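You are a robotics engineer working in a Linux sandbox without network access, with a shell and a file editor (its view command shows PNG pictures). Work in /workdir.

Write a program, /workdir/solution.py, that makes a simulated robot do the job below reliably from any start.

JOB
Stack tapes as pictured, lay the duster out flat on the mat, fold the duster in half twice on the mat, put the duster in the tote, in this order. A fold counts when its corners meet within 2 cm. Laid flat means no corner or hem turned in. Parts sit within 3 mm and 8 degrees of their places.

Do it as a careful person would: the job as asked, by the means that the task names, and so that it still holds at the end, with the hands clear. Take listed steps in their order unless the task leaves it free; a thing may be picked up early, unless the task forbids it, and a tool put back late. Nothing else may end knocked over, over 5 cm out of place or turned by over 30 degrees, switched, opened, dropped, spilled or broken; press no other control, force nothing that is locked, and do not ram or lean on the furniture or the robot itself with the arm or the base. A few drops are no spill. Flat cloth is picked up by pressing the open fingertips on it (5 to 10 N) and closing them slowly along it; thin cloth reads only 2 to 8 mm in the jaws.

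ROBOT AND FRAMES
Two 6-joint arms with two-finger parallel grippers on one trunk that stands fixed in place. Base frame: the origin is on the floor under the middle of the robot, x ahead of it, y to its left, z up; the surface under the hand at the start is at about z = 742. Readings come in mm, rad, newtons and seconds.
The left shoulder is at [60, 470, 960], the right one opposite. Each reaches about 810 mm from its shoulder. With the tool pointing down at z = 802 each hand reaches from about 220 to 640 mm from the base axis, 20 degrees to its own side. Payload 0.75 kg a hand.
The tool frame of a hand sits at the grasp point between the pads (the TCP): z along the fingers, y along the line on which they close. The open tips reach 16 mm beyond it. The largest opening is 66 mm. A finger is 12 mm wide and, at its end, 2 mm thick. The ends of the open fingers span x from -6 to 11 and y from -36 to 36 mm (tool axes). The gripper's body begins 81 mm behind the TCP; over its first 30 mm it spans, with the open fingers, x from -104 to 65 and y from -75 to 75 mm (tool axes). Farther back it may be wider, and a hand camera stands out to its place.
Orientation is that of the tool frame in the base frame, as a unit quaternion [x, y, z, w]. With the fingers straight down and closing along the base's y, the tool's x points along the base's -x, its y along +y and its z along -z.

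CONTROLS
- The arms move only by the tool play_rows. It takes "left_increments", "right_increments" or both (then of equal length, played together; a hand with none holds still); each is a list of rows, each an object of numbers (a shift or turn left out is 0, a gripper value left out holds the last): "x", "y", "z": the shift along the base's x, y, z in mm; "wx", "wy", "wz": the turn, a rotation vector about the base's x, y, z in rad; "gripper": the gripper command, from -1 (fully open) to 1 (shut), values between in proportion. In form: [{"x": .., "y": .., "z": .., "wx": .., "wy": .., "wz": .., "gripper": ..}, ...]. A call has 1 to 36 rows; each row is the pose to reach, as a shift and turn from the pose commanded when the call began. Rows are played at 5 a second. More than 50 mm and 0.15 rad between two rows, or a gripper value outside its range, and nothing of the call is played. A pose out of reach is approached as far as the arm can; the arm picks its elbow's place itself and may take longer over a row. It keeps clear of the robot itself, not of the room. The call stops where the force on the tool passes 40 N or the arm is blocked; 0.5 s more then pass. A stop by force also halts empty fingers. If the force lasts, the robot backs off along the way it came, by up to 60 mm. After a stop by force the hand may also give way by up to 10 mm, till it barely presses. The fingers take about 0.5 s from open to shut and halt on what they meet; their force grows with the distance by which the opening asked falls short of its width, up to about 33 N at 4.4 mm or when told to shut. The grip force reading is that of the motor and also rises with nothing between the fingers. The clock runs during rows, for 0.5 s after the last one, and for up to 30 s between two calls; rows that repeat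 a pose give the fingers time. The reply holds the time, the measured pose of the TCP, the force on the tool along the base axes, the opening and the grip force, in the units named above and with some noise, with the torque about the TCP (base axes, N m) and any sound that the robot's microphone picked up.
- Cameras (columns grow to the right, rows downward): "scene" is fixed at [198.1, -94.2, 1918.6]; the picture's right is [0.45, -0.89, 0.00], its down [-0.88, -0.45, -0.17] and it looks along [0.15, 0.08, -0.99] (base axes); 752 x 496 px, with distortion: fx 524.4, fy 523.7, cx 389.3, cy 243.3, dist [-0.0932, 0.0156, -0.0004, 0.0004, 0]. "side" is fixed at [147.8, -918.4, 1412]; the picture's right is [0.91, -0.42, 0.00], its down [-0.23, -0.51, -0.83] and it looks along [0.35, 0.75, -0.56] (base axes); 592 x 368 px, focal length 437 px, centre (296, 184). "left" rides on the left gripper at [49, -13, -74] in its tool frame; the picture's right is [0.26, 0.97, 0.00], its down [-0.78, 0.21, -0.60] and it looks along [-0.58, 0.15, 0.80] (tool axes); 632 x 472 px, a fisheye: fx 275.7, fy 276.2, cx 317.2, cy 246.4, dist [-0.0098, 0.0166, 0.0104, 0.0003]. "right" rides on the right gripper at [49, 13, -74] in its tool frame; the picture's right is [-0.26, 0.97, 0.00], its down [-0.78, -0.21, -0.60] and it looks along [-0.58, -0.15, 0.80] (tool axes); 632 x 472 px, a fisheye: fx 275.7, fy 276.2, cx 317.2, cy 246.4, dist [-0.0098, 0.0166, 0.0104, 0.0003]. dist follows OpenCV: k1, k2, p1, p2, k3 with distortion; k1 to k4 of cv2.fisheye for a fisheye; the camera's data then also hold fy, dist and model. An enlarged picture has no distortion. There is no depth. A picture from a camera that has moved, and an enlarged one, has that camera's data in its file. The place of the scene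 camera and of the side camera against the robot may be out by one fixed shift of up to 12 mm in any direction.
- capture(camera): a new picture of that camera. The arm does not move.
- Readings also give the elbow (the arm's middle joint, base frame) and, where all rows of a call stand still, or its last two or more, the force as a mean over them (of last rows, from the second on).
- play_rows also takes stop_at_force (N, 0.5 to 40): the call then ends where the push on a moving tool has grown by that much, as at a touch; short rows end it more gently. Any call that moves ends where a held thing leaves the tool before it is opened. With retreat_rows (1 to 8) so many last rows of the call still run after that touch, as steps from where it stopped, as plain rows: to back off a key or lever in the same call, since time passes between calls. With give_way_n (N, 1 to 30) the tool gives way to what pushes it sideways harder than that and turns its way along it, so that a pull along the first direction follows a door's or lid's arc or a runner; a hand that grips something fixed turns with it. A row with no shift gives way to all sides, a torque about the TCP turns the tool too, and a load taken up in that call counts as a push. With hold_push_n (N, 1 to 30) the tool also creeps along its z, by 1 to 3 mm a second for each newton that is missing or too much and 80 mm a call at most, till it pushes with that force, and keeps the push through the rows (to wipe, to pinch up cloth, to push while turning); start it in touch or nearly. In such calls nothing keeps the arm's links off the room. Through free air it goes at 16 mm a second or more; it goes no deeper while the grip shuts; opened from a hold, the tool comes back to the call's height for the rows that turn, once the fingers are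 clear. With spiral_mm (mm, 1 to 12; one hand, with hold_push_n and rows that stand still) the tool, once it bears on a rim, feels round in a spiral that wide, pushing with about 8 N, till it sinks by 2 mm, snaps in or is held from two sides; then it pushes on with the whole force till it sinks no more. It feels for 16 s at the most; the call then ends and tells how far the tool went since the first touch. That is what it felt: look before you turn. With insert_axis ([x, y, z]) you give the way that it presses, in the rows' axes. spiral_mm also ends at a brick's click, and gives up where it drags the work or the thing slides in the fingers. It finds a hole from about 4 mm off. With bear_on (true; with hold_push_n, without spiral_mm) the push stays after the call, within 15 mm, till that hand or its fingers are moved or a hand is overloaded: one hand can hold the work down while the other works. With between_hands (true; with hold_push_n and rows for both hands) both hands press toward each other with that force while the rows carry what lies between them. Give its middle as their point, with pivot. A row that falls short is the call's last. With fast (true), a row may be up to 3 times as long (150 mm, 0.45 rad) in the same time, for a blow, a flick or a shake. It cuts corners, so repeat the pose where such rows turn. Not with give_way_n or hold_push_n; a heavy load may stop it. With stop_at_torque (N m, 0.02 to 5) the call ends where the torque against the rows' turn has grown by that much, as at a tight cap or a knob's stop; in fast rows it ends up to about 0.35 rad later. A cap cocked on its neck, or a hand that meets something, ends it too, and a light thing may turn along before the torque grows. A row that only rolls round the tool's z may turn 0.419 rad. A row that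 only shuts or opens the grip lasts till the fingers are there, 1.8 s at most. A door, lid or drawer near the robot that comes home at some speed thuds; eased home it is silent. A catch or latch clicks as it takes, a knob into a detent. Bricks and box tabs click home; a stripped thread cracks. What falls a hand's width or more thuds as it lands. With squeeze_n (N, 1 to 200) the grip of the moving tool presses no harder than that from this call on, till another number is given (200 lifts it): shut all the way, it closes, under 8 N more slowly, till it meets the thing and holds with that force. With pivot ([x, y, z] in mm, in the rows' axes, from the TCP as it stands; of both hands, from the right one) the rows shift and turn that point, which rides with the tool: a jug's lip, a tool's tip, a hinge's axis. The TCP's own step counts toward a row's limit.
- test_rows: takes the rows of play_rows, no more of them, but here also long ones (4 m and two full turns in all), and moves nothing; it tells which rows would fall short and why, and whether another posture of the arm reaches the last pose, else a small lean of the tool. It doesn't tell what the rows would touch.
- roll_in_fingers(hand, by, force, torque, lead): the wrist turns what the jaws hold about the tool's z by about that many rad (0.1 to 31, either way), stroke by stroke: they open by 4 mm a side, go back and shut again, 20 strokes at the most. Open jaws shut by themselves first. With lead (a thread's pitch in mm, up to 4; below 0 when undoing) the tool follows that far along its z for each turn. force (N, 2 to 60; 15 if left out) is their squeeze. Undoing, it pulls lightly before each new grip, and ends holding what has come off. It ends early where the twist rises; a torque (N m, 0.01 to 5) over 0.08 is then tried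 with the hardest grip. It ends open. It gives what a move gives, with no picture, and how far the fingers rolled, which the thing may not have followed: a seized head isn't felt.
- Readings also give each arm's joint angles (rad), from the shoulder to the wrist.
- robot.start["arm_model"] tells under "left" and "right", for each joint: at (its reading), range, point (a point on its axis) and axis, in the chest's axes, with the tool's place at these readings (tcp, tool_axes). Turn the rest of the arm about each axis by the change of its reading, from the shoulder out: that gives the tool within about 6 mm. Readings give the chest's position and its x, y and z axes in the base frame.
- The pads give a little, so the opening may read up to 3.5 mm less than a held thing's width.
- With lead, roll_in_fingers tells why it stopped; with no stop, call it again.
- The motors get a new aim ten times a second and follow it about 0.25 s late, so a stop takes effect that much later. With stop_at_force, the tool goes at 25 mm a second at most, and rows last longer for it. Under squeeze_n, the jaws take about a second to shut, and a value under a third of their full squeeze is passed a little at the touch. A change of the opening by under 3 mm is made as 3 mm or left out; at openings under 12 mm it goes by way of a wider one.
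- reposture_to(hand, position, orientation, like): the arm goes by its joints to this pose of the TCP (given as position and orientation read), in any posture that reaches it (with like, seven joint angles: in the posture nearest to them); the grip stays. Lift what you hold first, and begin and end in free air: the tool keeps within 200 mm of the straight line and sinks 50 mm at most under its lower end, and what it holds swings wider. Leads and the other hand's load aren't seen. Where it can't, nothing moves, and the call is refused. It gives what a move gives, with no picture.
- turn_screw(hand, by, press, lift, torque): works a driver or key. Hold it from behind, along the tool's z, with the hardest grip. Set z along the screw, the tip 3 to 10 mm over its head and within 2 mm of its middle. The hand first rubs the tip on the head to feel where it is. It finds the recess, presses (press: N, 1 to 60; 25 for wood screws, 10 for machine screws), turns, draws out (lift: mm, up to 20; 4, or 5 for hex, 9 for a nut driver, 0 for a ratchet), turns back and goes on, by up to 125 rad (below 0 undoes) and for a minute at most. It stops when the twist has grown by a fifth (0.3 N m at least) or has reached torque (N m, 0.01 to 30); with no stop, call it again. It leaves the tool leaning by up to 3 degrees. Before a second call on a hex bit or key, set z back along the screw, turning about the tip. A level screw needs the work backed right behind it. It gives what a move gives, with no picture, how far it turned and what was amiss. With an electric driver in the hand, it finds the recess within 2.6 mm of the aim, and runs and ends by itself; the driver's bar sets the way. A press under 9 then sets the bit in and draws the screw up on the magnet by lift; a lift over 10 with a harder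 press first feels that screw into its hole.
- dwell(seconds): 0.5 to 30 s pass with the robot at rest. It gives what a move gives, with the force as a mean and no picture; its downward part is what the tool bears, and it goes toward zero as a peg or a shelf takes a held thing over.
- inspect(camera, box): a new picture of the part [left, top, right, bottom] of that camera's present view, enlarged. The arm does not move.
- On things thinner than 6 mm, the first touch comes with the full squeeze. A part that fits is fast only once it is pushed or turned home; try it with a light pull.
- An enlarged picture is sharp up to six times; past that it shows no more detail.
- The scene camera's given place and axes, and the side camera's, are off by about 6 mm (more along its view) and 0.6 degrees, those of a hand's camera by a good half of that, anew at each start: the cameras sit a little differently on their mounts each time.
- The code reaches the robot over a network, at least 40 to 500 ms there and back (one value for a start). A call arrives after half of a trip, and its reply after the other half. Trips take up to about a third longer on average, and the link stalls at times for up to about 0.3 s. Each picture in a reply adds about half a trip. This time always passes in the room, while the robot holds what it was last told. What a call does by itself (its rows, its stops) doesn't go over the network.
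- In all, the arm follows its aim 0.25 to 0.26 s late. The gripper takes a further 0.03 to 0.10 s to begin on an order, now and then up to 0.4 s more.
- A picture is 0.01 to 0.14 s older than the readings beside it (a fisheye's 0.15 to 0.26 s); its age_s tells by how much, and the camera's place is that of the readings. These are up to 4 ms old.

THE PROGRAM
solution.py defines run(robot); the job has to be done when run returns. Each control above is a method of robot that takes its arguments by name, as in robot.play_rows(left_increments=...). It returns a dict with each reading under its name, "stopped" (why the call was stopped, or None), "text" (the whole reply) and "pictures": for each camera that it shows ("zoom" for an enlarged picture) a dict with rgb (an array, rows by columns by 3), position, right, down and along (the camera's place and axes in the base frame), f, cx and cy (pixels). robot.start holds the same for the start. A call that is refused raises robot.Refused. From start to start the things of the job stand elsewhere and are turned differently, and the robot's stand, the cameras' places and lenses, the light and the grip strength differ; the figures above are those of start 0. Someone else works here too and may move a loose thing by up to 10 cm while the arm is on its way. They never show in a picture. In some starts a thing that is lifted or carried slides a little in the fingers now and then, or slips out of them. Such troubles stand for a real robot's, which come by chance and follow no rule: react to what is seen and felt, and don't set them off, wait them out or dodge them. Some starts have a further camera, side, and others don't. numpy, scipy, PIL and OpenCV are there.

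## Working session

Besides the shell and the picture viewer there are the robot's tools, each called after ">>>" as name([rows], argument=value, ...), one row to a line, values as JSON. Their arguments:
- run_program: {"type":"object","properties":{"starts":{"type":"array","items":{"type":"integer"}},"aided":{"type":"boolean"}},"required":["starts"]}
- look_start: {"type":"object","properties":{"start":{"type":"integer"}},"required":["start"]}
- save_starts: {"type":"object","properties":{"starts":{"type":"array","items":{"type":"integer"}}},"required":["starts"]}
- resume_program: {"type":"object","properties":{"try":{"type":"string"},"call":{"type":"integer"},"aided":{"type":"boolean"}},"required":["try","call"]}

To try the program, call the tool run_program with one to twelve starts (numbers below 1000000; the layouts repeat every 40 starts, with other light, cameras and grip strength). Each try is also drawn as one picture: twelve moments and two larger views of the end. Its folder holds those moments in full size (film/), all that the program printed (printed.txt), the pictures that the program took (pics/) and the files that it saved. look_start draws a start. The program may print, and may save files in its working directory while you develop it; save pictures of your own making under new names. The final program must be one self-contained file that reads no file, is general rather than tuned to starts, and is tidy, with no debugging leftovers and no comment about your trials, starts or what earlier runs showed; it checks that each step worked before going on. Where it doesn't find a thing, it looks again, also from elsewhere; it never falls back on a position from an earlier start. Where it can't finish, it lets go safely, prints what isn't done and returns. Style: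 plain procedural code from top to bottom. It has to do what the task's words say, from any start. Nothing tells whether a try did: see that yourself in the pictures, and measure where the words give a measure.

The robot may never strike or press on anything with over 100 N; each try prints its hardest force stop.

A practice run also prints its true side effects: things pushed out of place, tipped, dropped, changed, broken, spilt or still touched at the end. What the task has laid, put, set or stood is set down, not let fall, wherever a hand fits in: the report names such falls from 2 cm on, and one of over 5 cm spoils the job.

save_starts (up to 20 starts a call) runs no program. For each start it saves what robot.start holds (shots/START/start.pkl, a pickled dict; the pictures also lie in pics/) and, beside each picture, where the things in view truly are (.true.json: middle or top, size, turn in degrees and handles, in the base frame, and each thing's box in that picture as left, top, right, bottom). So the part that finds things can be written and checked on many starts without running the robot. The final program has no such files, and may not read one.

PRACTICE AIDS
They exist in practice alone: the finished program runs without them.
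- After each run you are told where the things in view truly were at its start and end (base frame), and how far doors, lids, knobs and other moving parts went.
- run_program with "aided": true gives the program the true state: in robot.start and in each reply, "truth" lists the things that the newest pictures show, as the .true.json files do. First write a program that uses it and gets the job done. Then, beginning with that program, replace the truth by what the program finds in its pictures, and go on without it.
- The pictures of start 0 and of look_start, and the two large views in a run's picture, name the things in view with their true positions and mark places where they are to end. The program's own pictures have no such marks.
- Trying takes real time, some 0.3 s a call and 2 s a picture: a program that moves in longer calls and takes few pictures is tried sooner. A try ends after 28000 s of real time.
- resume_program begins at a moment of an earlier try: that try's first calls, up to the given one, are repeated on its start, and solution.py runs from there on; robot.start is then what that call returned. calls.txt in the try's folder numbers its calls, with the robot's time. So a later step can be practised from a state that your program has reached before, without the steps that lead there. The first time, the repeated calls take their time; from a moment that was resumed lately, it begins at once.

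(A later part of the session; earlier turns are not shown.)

View /workdir/tmp/m.png

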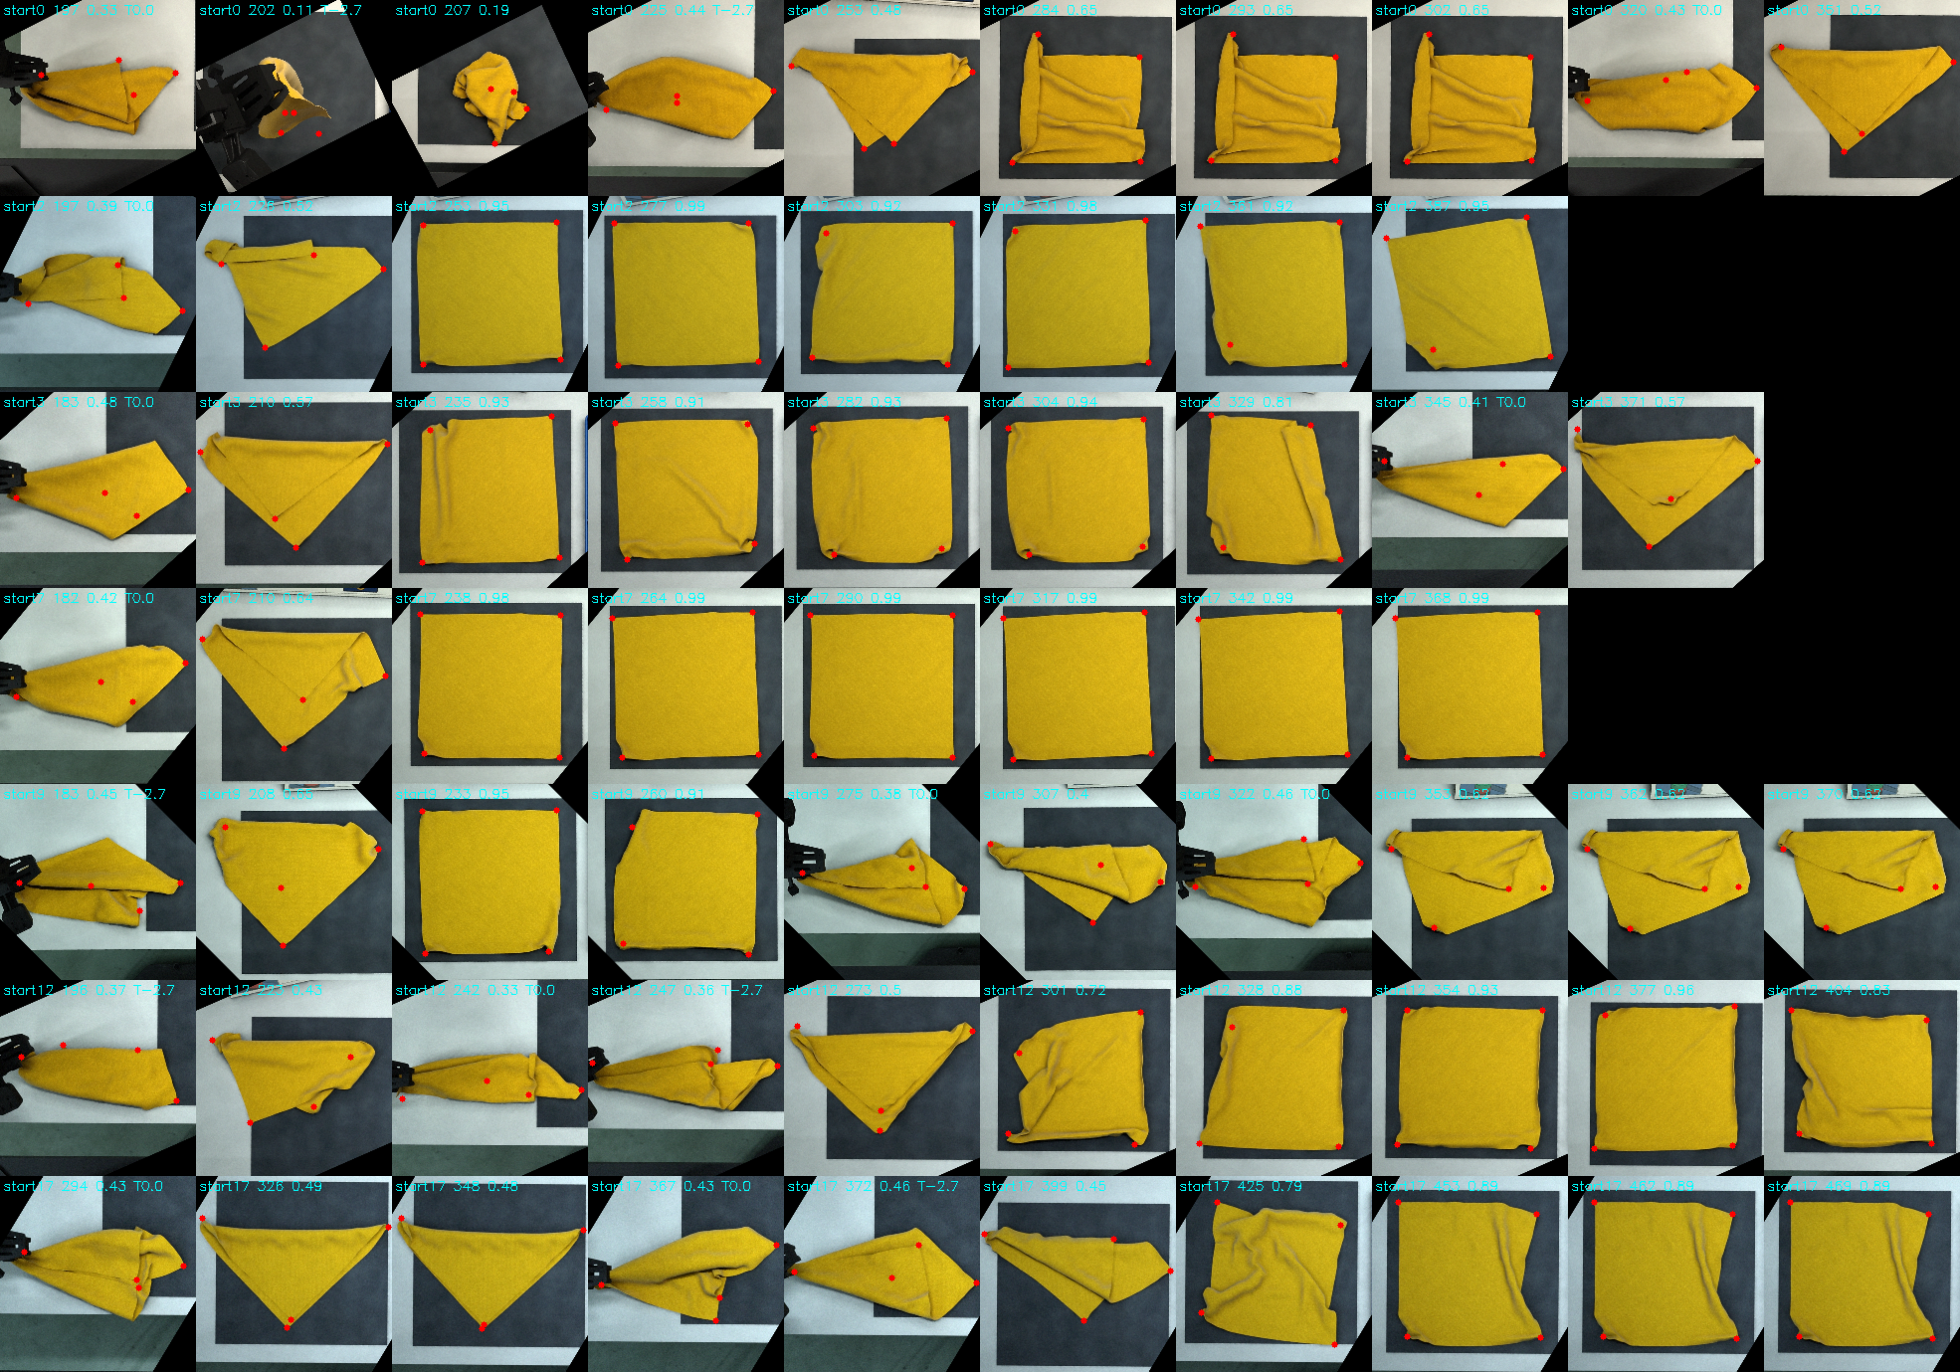

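```bash
cd /workdir && wc -l src/*.py && cat src/a_head.py src/b_geom.py src/c_arm.py
```

```text
   41 src/a_head.py
  173 src/b_geom.py
  215 src/c_arm.py
  186 src/d_calib.py
   95 src/dev.py
  350 src/e_tapes.py
  131 src/f_cloth.py
  196 src/g_grip.py
  182 src/h_spread.py
  212 src/i_fold.py
 1781 total
"""Stack four tape rolls on the tote's peg, spread the duster, fold it twice and put it in the tote.

Lengths are mm, angles rad. A pose is a pair (position, rotation matrix). The mat is the common
reference: the scene camera and both arms are calibrated against its edges, and all places below
are in that frame unless they are called "read" (as the motors report them).
"""
import cv2
import numpy as np
from scipy.ndimage import gaussian_filter1d, map_coordinates
from scipy.optimize import least_squares, minimize
from scipy.spatial.transform import Rotation

HANDS = ("left", "right")
OTHER = {"left": "right", "right": "left"}
SIDE = {"left": 1.0, "right": -1.0}
UP = np.array([0.0, 0.0, 1.0])

TABLE_Z, MAT_Z = 740.0, 742.0
MAT_HALF = np.array([180.0, 190.0])
TOTE_HALF, TOTE_FLOOR_Z, TOTE_RIM_Z = np.array([160.0, 115.0]), 744.0, 765.0
PEG_OFFSET, PEG_TOP_Z, PEG_TOP_RADIUS = 116.0, 824.0, 11.3
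TAPE_ORDER = ("black", "red", "green", "yellow")        # from the bottom up, as the leaflet pictures it
TAPE_RADIUS, TAPE_HEIGHT, CORE_RADIUS = 29.0, 19.0, 17.6
DUSTER_SIDE, TWILL_PITCH = 316.0, 13.7  # the pitch of the weave's diagonal ribs is taken along a hem
UPPER_ARM, FOREARM, WRIST_TO_TCP = 305.9, 300.0, 199.7
OPENING = 66.0
BODY_FRONT_X, BODY_TOP_Z = 175.0, 835.0
GRIPPER_HULL = np.array([(x, side * y, z) for side in (-1, 1) for x, y, z in
                         ((65, 78, -81), (-20, 78, -81), (-109, 35, -81), (75, 20, -70), (10, 55, -55), (60, 60, -150))])
GRIP_SPAN, GRIP_MARGIN = 36.0, 8.0      # the opening for cloth, and how far outside its edge the outer finger lands
INSET = 30                              # a hem is held this far from its corner, which a grip would leave curled
TAB = 15.0                              # how far a held edge falls beyond the fingers when they let go
TIP = np.array([5.0, 0.0, 16.0])        # midway between the fingertips, in the tool frame

state = {}


class Unfinished(Exception):
    """A step cannot be completed."""


# ---------------------------------------------------------------- geometry

def unit(v):
    v = np.asarray(v, float)
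    return v / np.maximum(np.linalg.norm(v, axis=-1, keepdims=True), 1e-9)


def norm(v):
    return np.linalg.norm(v, axis=-1)


def turn(rotvec):
    return cv2.Rodrigues(np.asarray(rotvec, float))[0]


def turn_between(start, end):
    return Rotation.from_matrix(end @ start.T).as_rotvec()


def wrap(angle, period=2 * np.pi):
    return (angle + period / 2) % period - period / 2


def bearing(v):
    return np.arctan2(v[1], v[0])


def heading(yaw):
    return np.array([np.cos(yaw), np.sin(yaw)])


def across(v):
    """The plane vector turned a quarter turn to the left."""
    return np.array([-v[1], v[0]])


def at(xy, z):
    return np.array([xy[0], xy[1], z], float)


def tool(yaw, lean=0.0, toward=None):
    """Fingers pointing down and closing across the bearing yaw, then leaned toward a bearing (yaw if none)."""
    upright = np.column_stack([at(-heading(yaw), 0), at(across(heading(yaw)), 0), -UP])
    return turn(at(-lean * across(heading(yaw if toward is None else toward)), 0)) @ upright


def tilt_of(rotation):
    """The rotation vector by which a tool leans from pointing straight down."""
    axis = np.cross(-UP, rotation[:, 2])
    return unit(axis) * np.arctan2(norm(axis), -rotation[2, 2])


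def yaw_of(rotation):
    """The yaw of a tool rotation once its lean is taken out."""
    return bearing(-(turn(-tilt_of(rotation)) @ rotation)[:2, 0])


def tip_pose(point, rotation):
    """The tool pose that has its fingertips at point."""
    return np.asarray(point, float) - rotation @ TIP, rotation


def line(start, end, count):
    return list(np.linspace(start, end, count + 1)[1:])


def blend(start, end, share):
    return (start[0] + share * (end[0] - start[0]),
            turn(share * turn_between(start[1], end[1])) @ start[1])


# ---------------------------------------------------------------- cameras

def given_pose(pic):
    u, _, v = np.linalg.svd(np.column_stack([pic["right"], pic["down"], pic["along"]]))
    return np.array(pic["position"], float), u @ v


def project(pic, points, pose=None):
    """Pixels at which points appear."""
    place, axes = pose or pic["pose"]
    x, y, z = ((np.atleast_2d(points) - place) @ axes).T
    if pic.get("model") == "fisheye":
        radius = np.maximum(np.hypot(x, y), 1e-9)
        angle = np.arctan2(radius, z)
        scale = angle * np.polyval(np.r_[pic["dist"][::-1], 1], angle ** 2) / radius
        x, y = x * scale, y * scale
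    else:
        x, y = x / np.maximum(z, 1), y / np.maximum(z, 1)
        if "dist" in pic:
            k1, k2, p1, p2, k3 = pic["dist"]
            r2 = np.minimum(x * x + y * y, 2.0)
            scale = 1 + r2 * (k1 + r2 * (k2 + r2 * k3))
            x, y = (x * scale + 2 * p1 * x * y + p2 * (r2 + 2 * x * x),
                    y * scale + 2 * p2 * x * y + p1 * (r2 + 2 * y * y))
    return np.column_stack([pic["f"] * x + pic["cx"], pic.get("fy", pic["f"]) * y + pic["cy"]])


def sample(image, pixels):
    """Values of a one-channel image at pixels (..., 2); NaN outside it."""
    return map_coordinates(image, [pixels[..., 1], pixels[..., 0]], order=1, cval=np.nan)


def smooth(image, sigma):
    return cv2.GaussianBlur(image.astype(np.float32), (0, 0), sigma)


def plan_view(pic, middle, half, z, step):
    """The picture redrawn on the level z: rows run along x, columns along y, step mm a pixel.

    Returns the colours (negative where the picture ends) and the place of pixel (0, 0)."""
    half = np.broadcast_to(half, 2)
    origin = np.asarray(middle, float)[:2] - half
    x, y = np.meshgrid(*[origin[i] + step * np.arange(int(2 * half[i] / step) + 1) for i in (0, 1)], indexing="ij")
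    pixels = project(pic, np.column_stack([x.ravel(), y.ravel(), np.full(x.size, z)]))
    pixels = pixels.reshape(*x.shape, 2).astype(np.float32)
    colours = cv2.remap(pic["rgb"].astype(np.float32), pixels, None, cv2.INTER_LINEAR, borderValue=(-1, -1, -1))
    return colours, origin


def edge_normals(pic, points, tangents, outward, pose):
    """Pixels of points on an edge and the picture's unit normals there, pointing outward."""
    pixels = project(pic, points, pose)
    along = unit(project(pic, points + 0.1 * tangents, pose) - pixels)
    normals = np.column_stack([along[:, 1], -along[:, 0]])
    sense = np.sign(((project(pic, points + 0.1 * outward, pose) - pixels) * normals).sum(1))
    return pixels, normals * sense[:, None]


def strongest_steps(pixels, normals, width, strength):
    """Where, within width pixels along each normal, strength(lines of pixels) peaks, and how high."""
    offsets = np.arange(-width - 3, width + 3.01, 0.5)
    score = np.nan_to_num(strength(pixels[:, None] + offsets[None, :, None] * normals[:, None]))
    best = np.clip(score.argmax(1), 1, score.shape[1] - 2)
    before, peak, after = (score[np.arange(len(best)), best + i] for i in (-1, 0, 1))
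    shift = np.clip(0.5 * (before - after) / np.minimum(before - 2 * peak + after, -1e-6), -1, 1)
    return pixels + (offsets[6:-6][best] + 0.5 * shift)[:, None] * normals, peak


def rise(values):
    """The growth over one pixel along the lines that strongest_steps samples."""
    return values[:, 7:-5] - values[:, 5:-7]


def edge_misfit(pic, edge, pose):
    points, pixels, normals = edge
    return ((project(pic, points, pose) - pixels) * normals).sum(1)


def look(camera):
    """A new picture, with the camera's calibrated pose under "pose"."""
    pic = dict(state["robot"].capture(camera=camera)["pictures"][camera])
    if camera in HANDS:
        pic["given"], pic["read"] = given_pose(pic), read_pose(camera)
        pic["joints"] = joint_axes(camera, pic["read"])
        pic["pose"] = hand_camera_pose(pic, state["errors"][camera])
    else:
        pic["pose"] = state.get("scene_pose") or given_pose(pic)
    return pic


def look_closely(middle, radius):
    """An enlarged scene picture of all that lies within radius of the point middle."""
    scene = state["scene"]
    ring = [middle + at(radius * heading(a), 0) for a in np.linspace(0, 2 * np.pi, 16)]
    pixels = project(scene, np.array(ring))
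    size = scene["rgb"].shape[1::-1]
    box = np.r_[np.clip(pixels.min(0), 0, size), np.clip(pixels.max(0), 0, size)]
    pic = dict(state["robot"].inspect(camera="scene", box=[int(v) for v in box])["pictures"]["zoom"])
    pic["pose"] = state["scene_pose"]
    return pic


# ---------------------------------------------------------------- the arms

def read_pose(hand):
    reading = state["reading"]
    return (np.array(reading[hand + "_position"], float),
            Rotation.from_quat(reading[hand + "_orientation"]).as_matrix())


def grip_width(hand):
    return state["reading"][hand + "_grip_width"]


def upper_arm_angles(hand, pose):
    """Wrist place from the shoulder and the upper arm's angle over the level, elbow up."""
    wrist = pose[0] - WRIST_TO_TCP * pose[1][:, 2] - state["shoulder"][hand]
    span = norm(wrist)
    bend = np.arccos(np.clip((UPPER_ARM ** 2 + span ** 2 - FOREARM ** 2) / (2 * UPPER_ARM * span), -1, 1))
    return wrist, np.arcsin(wrist[2] / span) + bend


def joint_axes(hand, pose):
    """A point on each joint's axis and the axis, from the shoulder out."""
    shoulder = state["shoulder"][hand]
    wrist, slope = upper_arm_angles(hand, pose)
    out = unit(wrist[:2])
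    level = at(across(out), 0)
    elbow = UPPER_ARM * at(np.cos(slope) * out, np.sin(slope))
    forearm = unit(wrist - elbow)
    pitch = unit(np.cross(forearm, pose[1][:, 2]) + 0.01 * level)
    return [(shoulder, UP), (shoulder, level), (shoulder + elbow, level), (shoulder + wrist, forearm),
            (shoulder + wrist, pitch * np.sign(pitch @ level)), (shoulder + wrist, pose[1][:, 2])]


def arm_error(joints, errors):
    """The rigid move (rotation, shift) from where the hand is read to where it is.

    errors: six joint offsets, the turn and shift of the arm's foot, the shift and turn of the camera."""
    rotation, shift = np.eye(3), np.zeros(3)
    turns = [(point, axis * angle) for (point, axis), angle in zip(joints, errors[:6])]
    for point, rotvec in turns[::-1] + [(joints[0][0], errors[6:9])]:
        step = turn(rotvec)
        rotation, shift = step @ rotation, step @ (shift - point) + point
    return rotation, shift + errors[9:12]


def mounted(pose, errors):
    return pose[0] + pose[1] @ errors[12:15], pose[1] @ turn(errors[15:18])


def hand_camera_pose(pic, errors):
    rotation, shift = arm_error(pic["joints"], errors)
    place, axes = mounted(pic["given"], errors)
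    return rotation @ place + shift, rotation @ axes


def where(hand):
    """The hand's true pose."""
    pose = read_pose(hand)
    rotation, shift = arm_error(joint_axes(hand, pose), state["errors"][hand])
    return rotation @ pose[0] + shift, rotation @ pose[1]


def tip(hand):
    place, rotation = where(hand)
    return place + rotation @ TIP


def as_read(hand, pose):
    """What the motors read when the hand is truly at pose."""
    guess = pose
    for _ in range(2):
        rotation, shift = arm_error(joint_axes(hand, guess), state["errors"][hand])
        guess = rotation.T @ (pose[0] - shift), rotation.T @ pose[1]
    return guess


def in_reach(hand, pose, spare=0.0):
    wrist, slope = upper_arm_angles(hand, as_read(hand, pose))
    return 170 < norm(wrist[:2]) and norm(wrist) < 588 - spare and slope > 0.19


def outward(hand, point):
    """The bearing of point from the hand's shoulder."""
    return bearing(np.asarray(point)[:2] - state["shoulder"][hand][:2])


def least_lean(hand, point, yaw, toward=None, most=0.8, spare=0.0):
    """The smallest lean with which the fingertips reach point, or None."""
    for lean in np.arange(0, most + 0.01, 0.04):
        if in_reach(hand, tip_pose(point, tool(yaw, lean, toward)), spare):
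            return lean
    return None


def leaning(hand, point, rotation):
    """The pose with the fingertips at point in this rotation, leaned outward as far as it takes to reach."""
    axis = at(-across(heading(outward(hand, point))), 0)
    for lean in np.arange(0, 1.3, 0.04):
        pose = tip_pose(point, turn(lean * axis) @ rotation)
        if in_reach(hand, pose, 4):
            break
    return pose


def reaching(hand, point, yaw=None, lean=0.0):
    """The pose with the fingertips at point that leans outward by lean, or by as much more as it takes."""
    toward = outward(hand, point)
    return leaning(hand, point, tool(toward if yaw is None else yaw, lean, toward))


# ---------------------------------------------------------------- moving

def grip_value(width):
    return float(np.clip(1 - 2 * width / OPENING, -1, 1))


def play(paths, widths=None, **options):
    """Play the paths (hand: one true pose a row). widths: hand: opening, one for all rows or one a row."""
    count = len(next(iter(paths.values())))
    rows = []
    for index in range(count):
        last = rows[-1][1] if rows else state["aim"]
        poses = {hand: as_read(hand, path[index]) for hand, path in paths.items()}
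        parts = 1 + int(max(max(norm(poses[hand][0] - last[hand][0]) / 49, norm(turn_between(last[hand][1], poses[hand][1])) / 0.147)
                            for hand in paths))
        rows += [(index, {hand: blend(last[hand], poses[hand], (part + 1) / parts) for hand in paths}) for part in range(parts)]
    for first in range(0, len(rows), 36):
        arguments = {hand + "_increments": [] for hand in paths}
        for index, poses in rows[first:first + 36]:
            for hand, pose in poses.items():
                place, rotation = state["aim"][hand]
                row = dict(zip(("x", "y", "z", "wx", "wy", "wz"), np.r_[pose[0] - place, turn_between(rotation, pose[1])].tolist()))
                if widths and hand in widths:
                    row["gripper"] = grip_value(np.broadcast_to(widths[hand], count)[index])
                arguments[hand + "_increments"].append(row)
        state["reading"] = state["robot"].play_rows(**arguments, **options)
        stopped = state["reading"]["stopped"] or "out of reach" in state["reading"]["text"]
        for hand in paths:
            state["aim"][hand] = read_pose(hand) if stopped or "hold_push_n" in options else poses[hand]
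        if stopped:
            return False
    return True


def aimed(hand):
    """The true pose that the hand was last sent to."""
    pose = state["aim"][hand]
    rotation, shift = arm_error(joint_axes(hand, pose), state["errors"][hand])
    return rotation @ pose[0] + shift, rotation @ pose[1]


def move(routes, step=35.0, rest=0, widths=None, **options):
    """Take the hands through their poses (hand: list of poses) together, step mm a row at most.

    The wrist turns the way that keeps it off its end stops."""
    def spelled_out(hand, pose):
        ahead = outward(hand, pose[0])
        return np.r_[pose[0], tilt_of(pose[1]), ahead + wrap(yaw_of(pose[1]) - ahead)]

    paths = {hand: [spelled_out(hand, aimed(hand))] for hand in routes}
    for leg in range(max(len(route) for route in routes.values())):
        ends = {hand: spelled_out(hand, route[min(leg, len(route) - 1)]) for hand, route in routes.items()}
        ways = [ends[hand] - paths[hand][-1] for hand in routes]
        count = int(max(max(norm(way[:3]) / step, norm(way[3:]) / 0.12) for way in ways)) + 1
        for hand in routes:
            paths[hand] += line(paths[hand][-1], ends[hand], count)
    return play({hand: [(row[:3], turn(row[3:6]) @ tool(row[6])) for row in path[1:] + path[-1:] * rest]
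                 for hand, path in paths.items()}, widths, **options)


def trust_reading(hand, share=1.0):
    """Take the hand's present lag behind its command as lasting, so that the next move makes up for it."""
    state["aim"][hand] = blend(state["aim"][hand], read_pose(hand), share)


def settle(poses, tolerance=1.5, height_tolerance=4.0, tries=4):
    """Correct the hands (hand: pose) until friction leaves them close to these poses."""
    for _ in range(tries):
        off = {hand: where(hand)[0] - pose[0] for hand, pose in poses.items()}
        late = [hand for hand in poses if norm(off[hand][:2]) > tolerance or abs(off[hand][2]) > height_tolerance]
        if not late:
            break
        for hand in late:
            trust_reading(hand)
        move({hand: [poses[hand]] for hand in late}, rest=1)


def set_grip(widths, rows=2, **options):
    return play({hand: [aimed(hand)] * rows for hand in widths}, widths, **options)


def raised(pose, height):
    return pose[0] + height * UP, pose[1]


def parked(hand):
    """A pose beside the work, out of the scene camera's way."""
    return np.array([300.0, 540.0 * SIDE[hand] - 40, 1000.0]), tool(0.0)


def park(hands=HANDS):
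    routes = {}
    for hand in hands:
        place, rotation = aimed(hand)
        if norm(place - parked(hand)[0]) > 40:
            over = place + rotation @ TIP
            clear = reaching(hand, at(over, max(over[2], 890)), yaw_of(rotation))
            routes[hand] = [clear, parked(hand)]
    close = norm(tip("left") - tip("right")) < 420
    for group in [[hand] for hand in sorted(routes, key=lambda hand: tip(hand)[0])] if close else [list(routes)] * bool(routes):
        move({hand: routes[hand] for hand in group}, step=45, widths={hand: OPENING for hand in group})
        for hand in group:
            trust_reading(hand, 0.7)
```

```bash
cd /workdir && cat src/d_calib.py src/f_cloth.py
```

```text
# ---------------------------------------------------------------- the mat and the calibration

def on_mat(x, y):
    """The place x ahead of and y to the left of the mat's middle, along the mat's own edges."""
    middle, yaw = state["mat"]
    return middle + x * heading(yaw) + y * across(heading(yaw))


def mat_outline(mat):
    """Points on the mat's rim, with the rim's direction and its outward normal."""
    middle, yaw = mat
    axes = np.array([heading(yaw), across(heading(yaw))])
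    corners = middle + (MAT_HALF * [[-1, -1], [1, -1], [1, 1], [-1, 1]]) @ axes
    shares = np.linspace(0.03, 0.97, 24)
    points = np.array([at(a + s * (b - a), MAT_Z) for a, b in zip(corners, np.roll(corners, -1, 0)) for s in shares])
    tangents = np.repeat(unit(np.c_[np.roll(corners, -1, 0) - corners, np.zeros(4)]), len(shares), 0)
    return points, tangents, np.cross(tangents, UP)


def mat_edge(pic, pose, width, mat=None):
    """The mat's rim as the picture shows it: grey within, bright without."""
    dim, strong = smooth(pic["rgb"].min(2), 0.8), smooth(pic["rgb"].max(2), 0.8)
    white = np.percentile(dim, 88)

    def strength(lines):
        low, high = sample(dim, lines), sample(strong, lines)
        inside, outside = low[:, :-12], low[:, 12:]
        fits = (inside > 0.15 * white) & (inside < 0.68 * outside) & (outside > 0.45 * white)
        return rise(low) * (fits & (high[:, :-12] < 1.7 * inside))

    points, tangents, normals = mat_outline(mat or state["mat"])
    pixels, normals = edge_normals(pic, points, tangents, normals, pose)
    pixels, height = strongest_steps(pixels, normals, width, strength)
    seen = height > 0.04 * white
    return points[seen], pixels[seen], normals[seen]


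def find_mat(pic):
    """The mat's middle and yaw: the grey rectangle with bright table all round."""
    step = 4.0
    colours, origin = plan_view(pic, (500, 0), 700, MAT_Z, step)
    grey = np.log(np.maximum(colours.min(2), 0) + 15)
    inner, outer = (tuple(int(v) for v in (2 * MAT_HALF[::-1] + margin) / step) for margin in (0, 32))
    core = tuple(v - 8 for v in inner)
    centre = (grey.shape[1] - 1) / 2
    best = (-np.inf,)
    for yaw in np.radians(np.arange(-45, 46, 2)):
        warp = cv2.getRotationMatrix2D((centre, centre), -np.degrees(yaw), 1)
        turned = cv2.warpAffine(grey, warp, grey.shape[::-1], borderMode=cv2.BORDER_REPLICATE)
        sums = [cv2.boxFilter(turned, -1, size, normalize=False) for size in (core, inner, outer)]
        areas = [np.prod(size) for size in (core, inner, outer)]
        score = (sums[2] - sums[1]) / (areas[2] - areas[1]) - (sums[1] - sums[0]) / (areas[1] - areas[0])
        row, column = np.unravel_index(score.argmax(), score.shape)
        if score.max() > best[0]:
            column, row = cv2.invertAffineTransform(warp) @ (column, row, 1)
            best = (score.max(), origin + step * np.array([row, column]), yaw)
    if best[0] < 0.25:
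        return None
    values = np.r_[best[1], best[2]]
    for width in (8, 4):
        _, pixels, normals = edge = mat_edge(pic, pic["pose"], width, (values[:2], values[2]))
        local = (edge[0][:, :2] - values[:2]) @ np.array([heading(values[2]), across(heading(values[2]))]).T

        def misfit(v):
            places = v[:2] + local @ np.array([heading(v[2]), across(heading(v[2]))])
            return edge_misfit(pic, (np.c_[places, np.full(len(places), MAT_Z)], pixels, normals), pic["pose"])

        if len(pixels) < 40:
            return None
        values = least_squares(misfit, values, loss="soft_l1", x_scale=[1, 1, 0.005]).x
    return values[:2], values[2]


def calibrate_scene():
    """Find the mat, then set the scene camera's pose so that the mat's rim fits its enlarged picture."""
    for _ in range(3):
        state["scene"] = look("scene")
        state["mat"] = find_mat(state["scene"])
        if state["mat"]:
            break
    else:
        raise Unfinished("the mat was not found")
    place, axes = state["scene_pose"] = state["scene"]["pose"]
    middle = at(state["mat"][0], MAT_Z)
    pic = look_closely(middle, 280)

    def posed(v):
        return middle + turn(v[3:]) @ (place - middle) + v[:3], turn(v[3:]) @ axes

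    values = np.zeros(6)
    for width in (10, 4):
        edge = mat_edge(pic, posed(values), width)
        values = least_squares(lambda v: np.r_[edge_misfit(pic, edge, posed(v)), v[:3] / 20, v[3:] / 0.012],
                               values, loss="soft_l1", f_scale=0.5, x_scale=[1] * 3 + [0.002] * 3).x
    state["scene"]["pose"] = state["scene_pose"] = posed(values)


def finger_outline():
    """Points on the edges of the open fingers that the hand camera sees against the room (tool frame)."""
    points, tangents, normals = [], [], []
    for side in (-1, 1):
        edges = [((0, 33 * side, 16), (1, 0, 0), (0, -side, 0), np.linspace(2, 8, 6)),
                 ((0, 33 * side, 16), (-0.356, 0.097 * side, -1), (0, -side, 0), np.linspace(3, 28, 8)),
                 ((9.8, 34.9 * side, 16), (0.197, 0.448 * side, -1), (1, 0, 0), np.linspace(3, 25, 8))]
        for start, tangent, normal, distances in edges:
            points += [np.add(start, np.multiply(tangent, d)) for d in distances]
            tangents += [tangent] * len(distances)
            normals += [normal] * len(distances)
    return np.array(points), np.array(tangents, float), np.array(normals, float)


def camera_in_tool(pic):
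    place, rotation = pic["read"]
    return rotation.T @ (pic["given"][0] - place), rotation.T @ pic["given"][1]


def finger_edge(pics):
    """The fingers' edges in a hand's pictures, which tell how the camera sits on its mount."""
    pic = pics[-1]
    grey = smooth(np.sort([p["rgb"].mean(2) for p in pics], axis=0)[-2:].mean(0), 0.7)
    place, axes = camera_in_tool(pic)
    points, tangents, normals = finger_outline()
    shifts = np.mgrid[-12:12.1:1, -12:12.1:1, -12:12.1:2].reshape(3, -1).T @ axes.T
    seen = [sample(np.log(grey + 10), project(pic, ((points + side * normals)[None] - shifts[:, None]).reshape(-1, 3),
                                              (place, axes))) for side in (1.2, -1.2)]
    pose = place + shifts[np.nan_to_num(seen[0] - seen[1]).reshape(len(shifts), -1).mean(1).argmax()], axes
    pixels, normals = edge_normals(pic, points, tangents, normals, pose)
    pixels, _ = strongest_steps(pixels, normals, 6, lambda lines: rise(sample(grey, lines)))
    return pic, (points, pixels, normals)


ERROR_SPREAD = np.array([0.012] * 3 + [0.035] * 3 + [0.008, 0.008, 0.015] + [15, 15, 4] + [4] * 3 + [0.006] * 3)


def fit_errors(hand, slack=0.5):
    """Fit the arm's errors to all that its camera has seen of the mat's rim and of the fingers."""
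    def misfit(scaled):
        errors = scaled * ERROR_SPREAD
        parts = [edge_misfit(pic, pic["edge"], hand_camera_pose(pic, errors)) for pic in state["views"][hand]]
        if hand in state["fingers"]:
            pic, edge = state["fingers"][hand]
            parts.append(0.5 * edge_misfit(pic, edge, mounted(camera_in_tool(pic), errors)))
        misses = np.concatenate(parts)
        return np.r_[slack * np.sign(misses) * np.sqrt(np.log1p((misses / slack) ** 2)), 0.5 * scaled]

    state["errors"][hand] = ERROR_SPREAD * least_squares(misfit, state["errors"][hand] / ERROR_SPREAD, max_nfev=15).x


def calibrate_hand(hand):
    """Look at the mat from several poses and fit the arm's errors."""
    side = SIDE[hand]
    views = state["views"][hand]
    for x, y, height, twist, lean in ((-150, 150, 230, 0.0, 0.0), (-160, 130, 140, -0.9, 0.0), (-160, -20, 150, -0.3, 0.3),
                                      (-60, 60, 190, 0.5, 0.45), (-40, 180, 130, 0.9, 0.0), (20, 150, 150, 0.0, 0.3)):
        point = at(on_mat(x, side * y), MAT_Z + height)
        yaw = outward(hand, point) - side * twist
        move({hand: [reaching(hand, point, yaw, lean)]}, step=45, rest=4, widths={hand: OPENING})
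        trust_reading(hand, 0.3)
        views.append(look(hand))
    state["fingers"][hand] = finger_edge(views)
    for width in (45, 25, 10, 4):
        for pic in views:
            pic["edge"] = mat_edge(pic, hand_camera_pose(pic, state["errors"][hand]), width)
        fit_errors(hand, max(0.6, width / 6))
    misses = np.concatenate([edge_misfit(pic, pic["edge"], hand_camera_pose(pic, state["errors"][hand])) for pic in views])
    return (abs(misses) < 1.5).sum() > 150


def begin(robot):
    state.clear()
    start = robot.start
    state.update(robot=robot, reading=start, missed=[], fingers={}, views={hand: [] for hand in HANDS},
                 errors={hand: np.zeros(18) for hand in HANDS},
                 shoulder={hand: np.add(start["chest position"], start["arm_model"][hand]["point"][1]) for hand in HANDS})
    state["aim"] = {hand: read_pose(hand) for hand in HANDS}


def calibrate():
    park()
    calibrate_scene()
    for hand in HANDS:
        if not any(calibrate_hand(hand) for _ in range(2)):
            raise Unfinished("the %s hand could not be calibrated" % hand)
        park([hand])


# ---------------------------------------------------------------- seeing the duster

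def yellowness(colours):
    red, green, blue = np.moveaxis(colours, -1, 0)
    return (np.minimum(red, 1.15 * green) - blue) / (np.maximum(red, green) + 20) * (green > 0.5 * red)


def cloth_outline(pic, middle, half, z=MAT_Z + 2, least_area=6000):
    """The outline of the largest yellow patch, anticlockwise with a point every mm, or None."""
    colours, origin = plan_view(pic, middle, half, z, 1.0)
    mask = (smooth(yellowness(colours), 0.8) > 0.3).astype(np.uint8)
    mask = cv2.morphologyEx(mask, cv2.MORPH_OPEN, np.ones((3, 3), np.uint8))
    contours = cv2.findContours(mask, cv2.RETR_EXTERNAL, cv2.CHAIN_APPROX_NONE)[0]
    if not contours or max(map(cv2.contourArea, contours)) < least_area:
        return None
    points = max(contours, key=cv2.contourArea)[:, 0, ::-1] + origin
    if cv2.contourArea(points.astype(np.float32), True) < 0:
        points = points[::-1]
    points = gaussian_filter1d(points, 1.2, axis=0, mode="wrap")
    closed = np.vstack([points, points[:1]])
    run = np.r_[0, np.cumsum(norm(np.diff(closed, axis=0)))]
    return np.column_stack([np.interp(np.arange(0, run[-1], 1.0), run, closed[:, i]) for i in (0, 1)])


def see_duster(idle=HANDS):
    """Take the idle hands out of the view; a close picture of the duster and its outline."""
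    park(idle)
    for camera in ("scene", "scene", "left", "right"):
        rough = cloth_outline(look(camera), on_mat(0, 60), (280, 600))
        if rough is None:
            continue
        middle = (rough.min(0) + rough.max(0)) / 2
        radius = norm(rough - middle).max() + 25
        pic = look_closely(at(middle, MAT_Z), radius)
        outline = cloth_outline(pic, middle, radius)
        if outline is not None:
            log_cloth(pic, outline)  # DEV
            return pic, outline
    raise Unfinished("the duster was not found")


def openness(outline):
    """The share of the whole duster's area that the outline holds."""
    return cv2.contourArea(outline.astype(np.float32)) / DUSTER_SIDE ** 2


def angles_along(outline, span):
    """The inner angle at each point of the outline, between the points span mm before and after it."""
    before, after = np.roll(outline, span, 0) - outline, np.roll(outline, -span, 0) - outline
    return (bearing(before.T) - bearing(after.T)) % (2 * np.pi)


def hem_likeness(pic, outline):
    """How much each point of the outline looks like a bare hem, from 0 to 1.

    Unlike most folds a hem runs straight, has no shading along its rim and cuts the twill at 45 degrees."""
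    inward = across(unit(np.roll(outline, -6, 0) - np.roll(outline, 6, 0)).T).T
    places = outline[:, None] + np.arange(2, 21)[:, None] * inward[:, None]
    pixels = project(pic, np.insert(places.reshape(-1, 2), 2, MAT_Z + 2, axis=1)).reshape(places.shape)
    strip = np.log(np.nan_to_num(sample(pic["rgb"][..., :2].sum(2, dtype=float), pixels)) + 5)
    shading = np.ptp(gaussian_filter1d(strip[:, :9], 6, axis=0, mode="wrap"), axis=1)
    ripple = (smooth(strip, 1) - smooth(strip, 3))[:, 1:]
    ripple /= np.sqrt(smooth(ripple ** 2, 4) + 0.005 ** 2)
    run, depth = np.indices(ripple.shape)
    waves = [np.exp(2j * np.pi * (run + slope * depth) / TWILL_PITCH) for slope in (-1, 1)]
    twill = np.max([abs(gaussian_filter1d((ripple * wave).mean(1), 13, mode="wrap")) for wave in waves], axis=0)
    bend = angles_along(outline, 10) - np.pi
    return gaussian_filter1d(np.exp(-(shading / 0.065) ** 2 - (bend / 0.35) ** 2) * np.minimum(twill / 0.16, 1), 5, mode="wrap")


def stretch(outline, first, last):
    """The part of the outline from one index to another."""
    return np.roll(outline, -first, 0)[:(last - first) % len(outline) + 1]


def bulge(points):
    """How far points stray from the line between the first and the last."""
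    return abs((points - points[0]) @ across(unit(points[-1] - points[0]))).max()


def fit_box(outline):
    """The corners, anticlockwise, where the four main sides of a roughly oblong outline meet."""
    corners = cv2.boxPoints(cv2.minAreaRect(outline.astype(np.float32))).astype(float)
    corners = corners if cv2.contourArea(corners.astype(np.float32), True) > 0 else corners[::-1]
    for _ in range(2):
        ends = [norm(outline - corner).argmin() for corner in corners]
        lines = []
        for first, last in zip(ends, np.roll(ends, -1)):
            side = stretch(outline, first, last)
            side = side[len(side) // 7:len(side) - len(side) // 7]
            if len(side) < 20:
                return corners
            lines.append(cv2.fitLine(side.astype(np.float32), cv2.DIST_HUBER, 0, 0.01, 0.01).reshape(2, 2))
        for k in range(4):
            (way, point), (next_way, next_point) = lines[k - 1], lines[k]
            if abs(across(next_way) @ way) > 0.5:
                corners[k] = point + way * (across(next_way) @ (next_point - point)) / (across(next_way) @ way)
    return corners


def box_misfit(outline, corners):
    """How far the outline stays from each corner, and how far it strays from the sides."""
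    polygon = corners.astype(np.float32)
    strays = [abs(cv2.pointPolygonTest(polygon, (float(x), float(y)), True)) for x, y in outline[::3]]
    return np.array([norm(outline - corner).min() for corner in corners]), max(strays)


def from_mat(points):
    """Places in the mat's own axes."""
    middle, yaw = state["mat"]
    return (np.asarray(points)[..., :2] - middle) @ np.array([heading(yaw), across(heading(yaw))]).T


def sides_of(corners):
    return norm(np.roll(corners, -1, 0) - corners)


def overhang(points):
    """How far points lie outside the mat."""
    return (abs(from_mat(points)) - MAT_HALF).max()


def lies_flat(outline, tolerance):
    """Whether the outline is the whole square on the mat, with every corner out."""
    corners = fit_box(outline)
    gaps, stray = box_misfit(outline, corners)
    note('flat? open %.3f' % openness(outline), 'sides', sides_of(corners), 'gaps', gaps, 'stray %.1f' % stray, 'at', from_mat(corners).round().tolist())  # DEV
    return (openness(outline) > 0.95 and sides_of(corners).min() > 0.965 * DUSTER_SIDE and gaps.max() < tolerance and stray < tolerance
            and overhang(corners) < 8)
```

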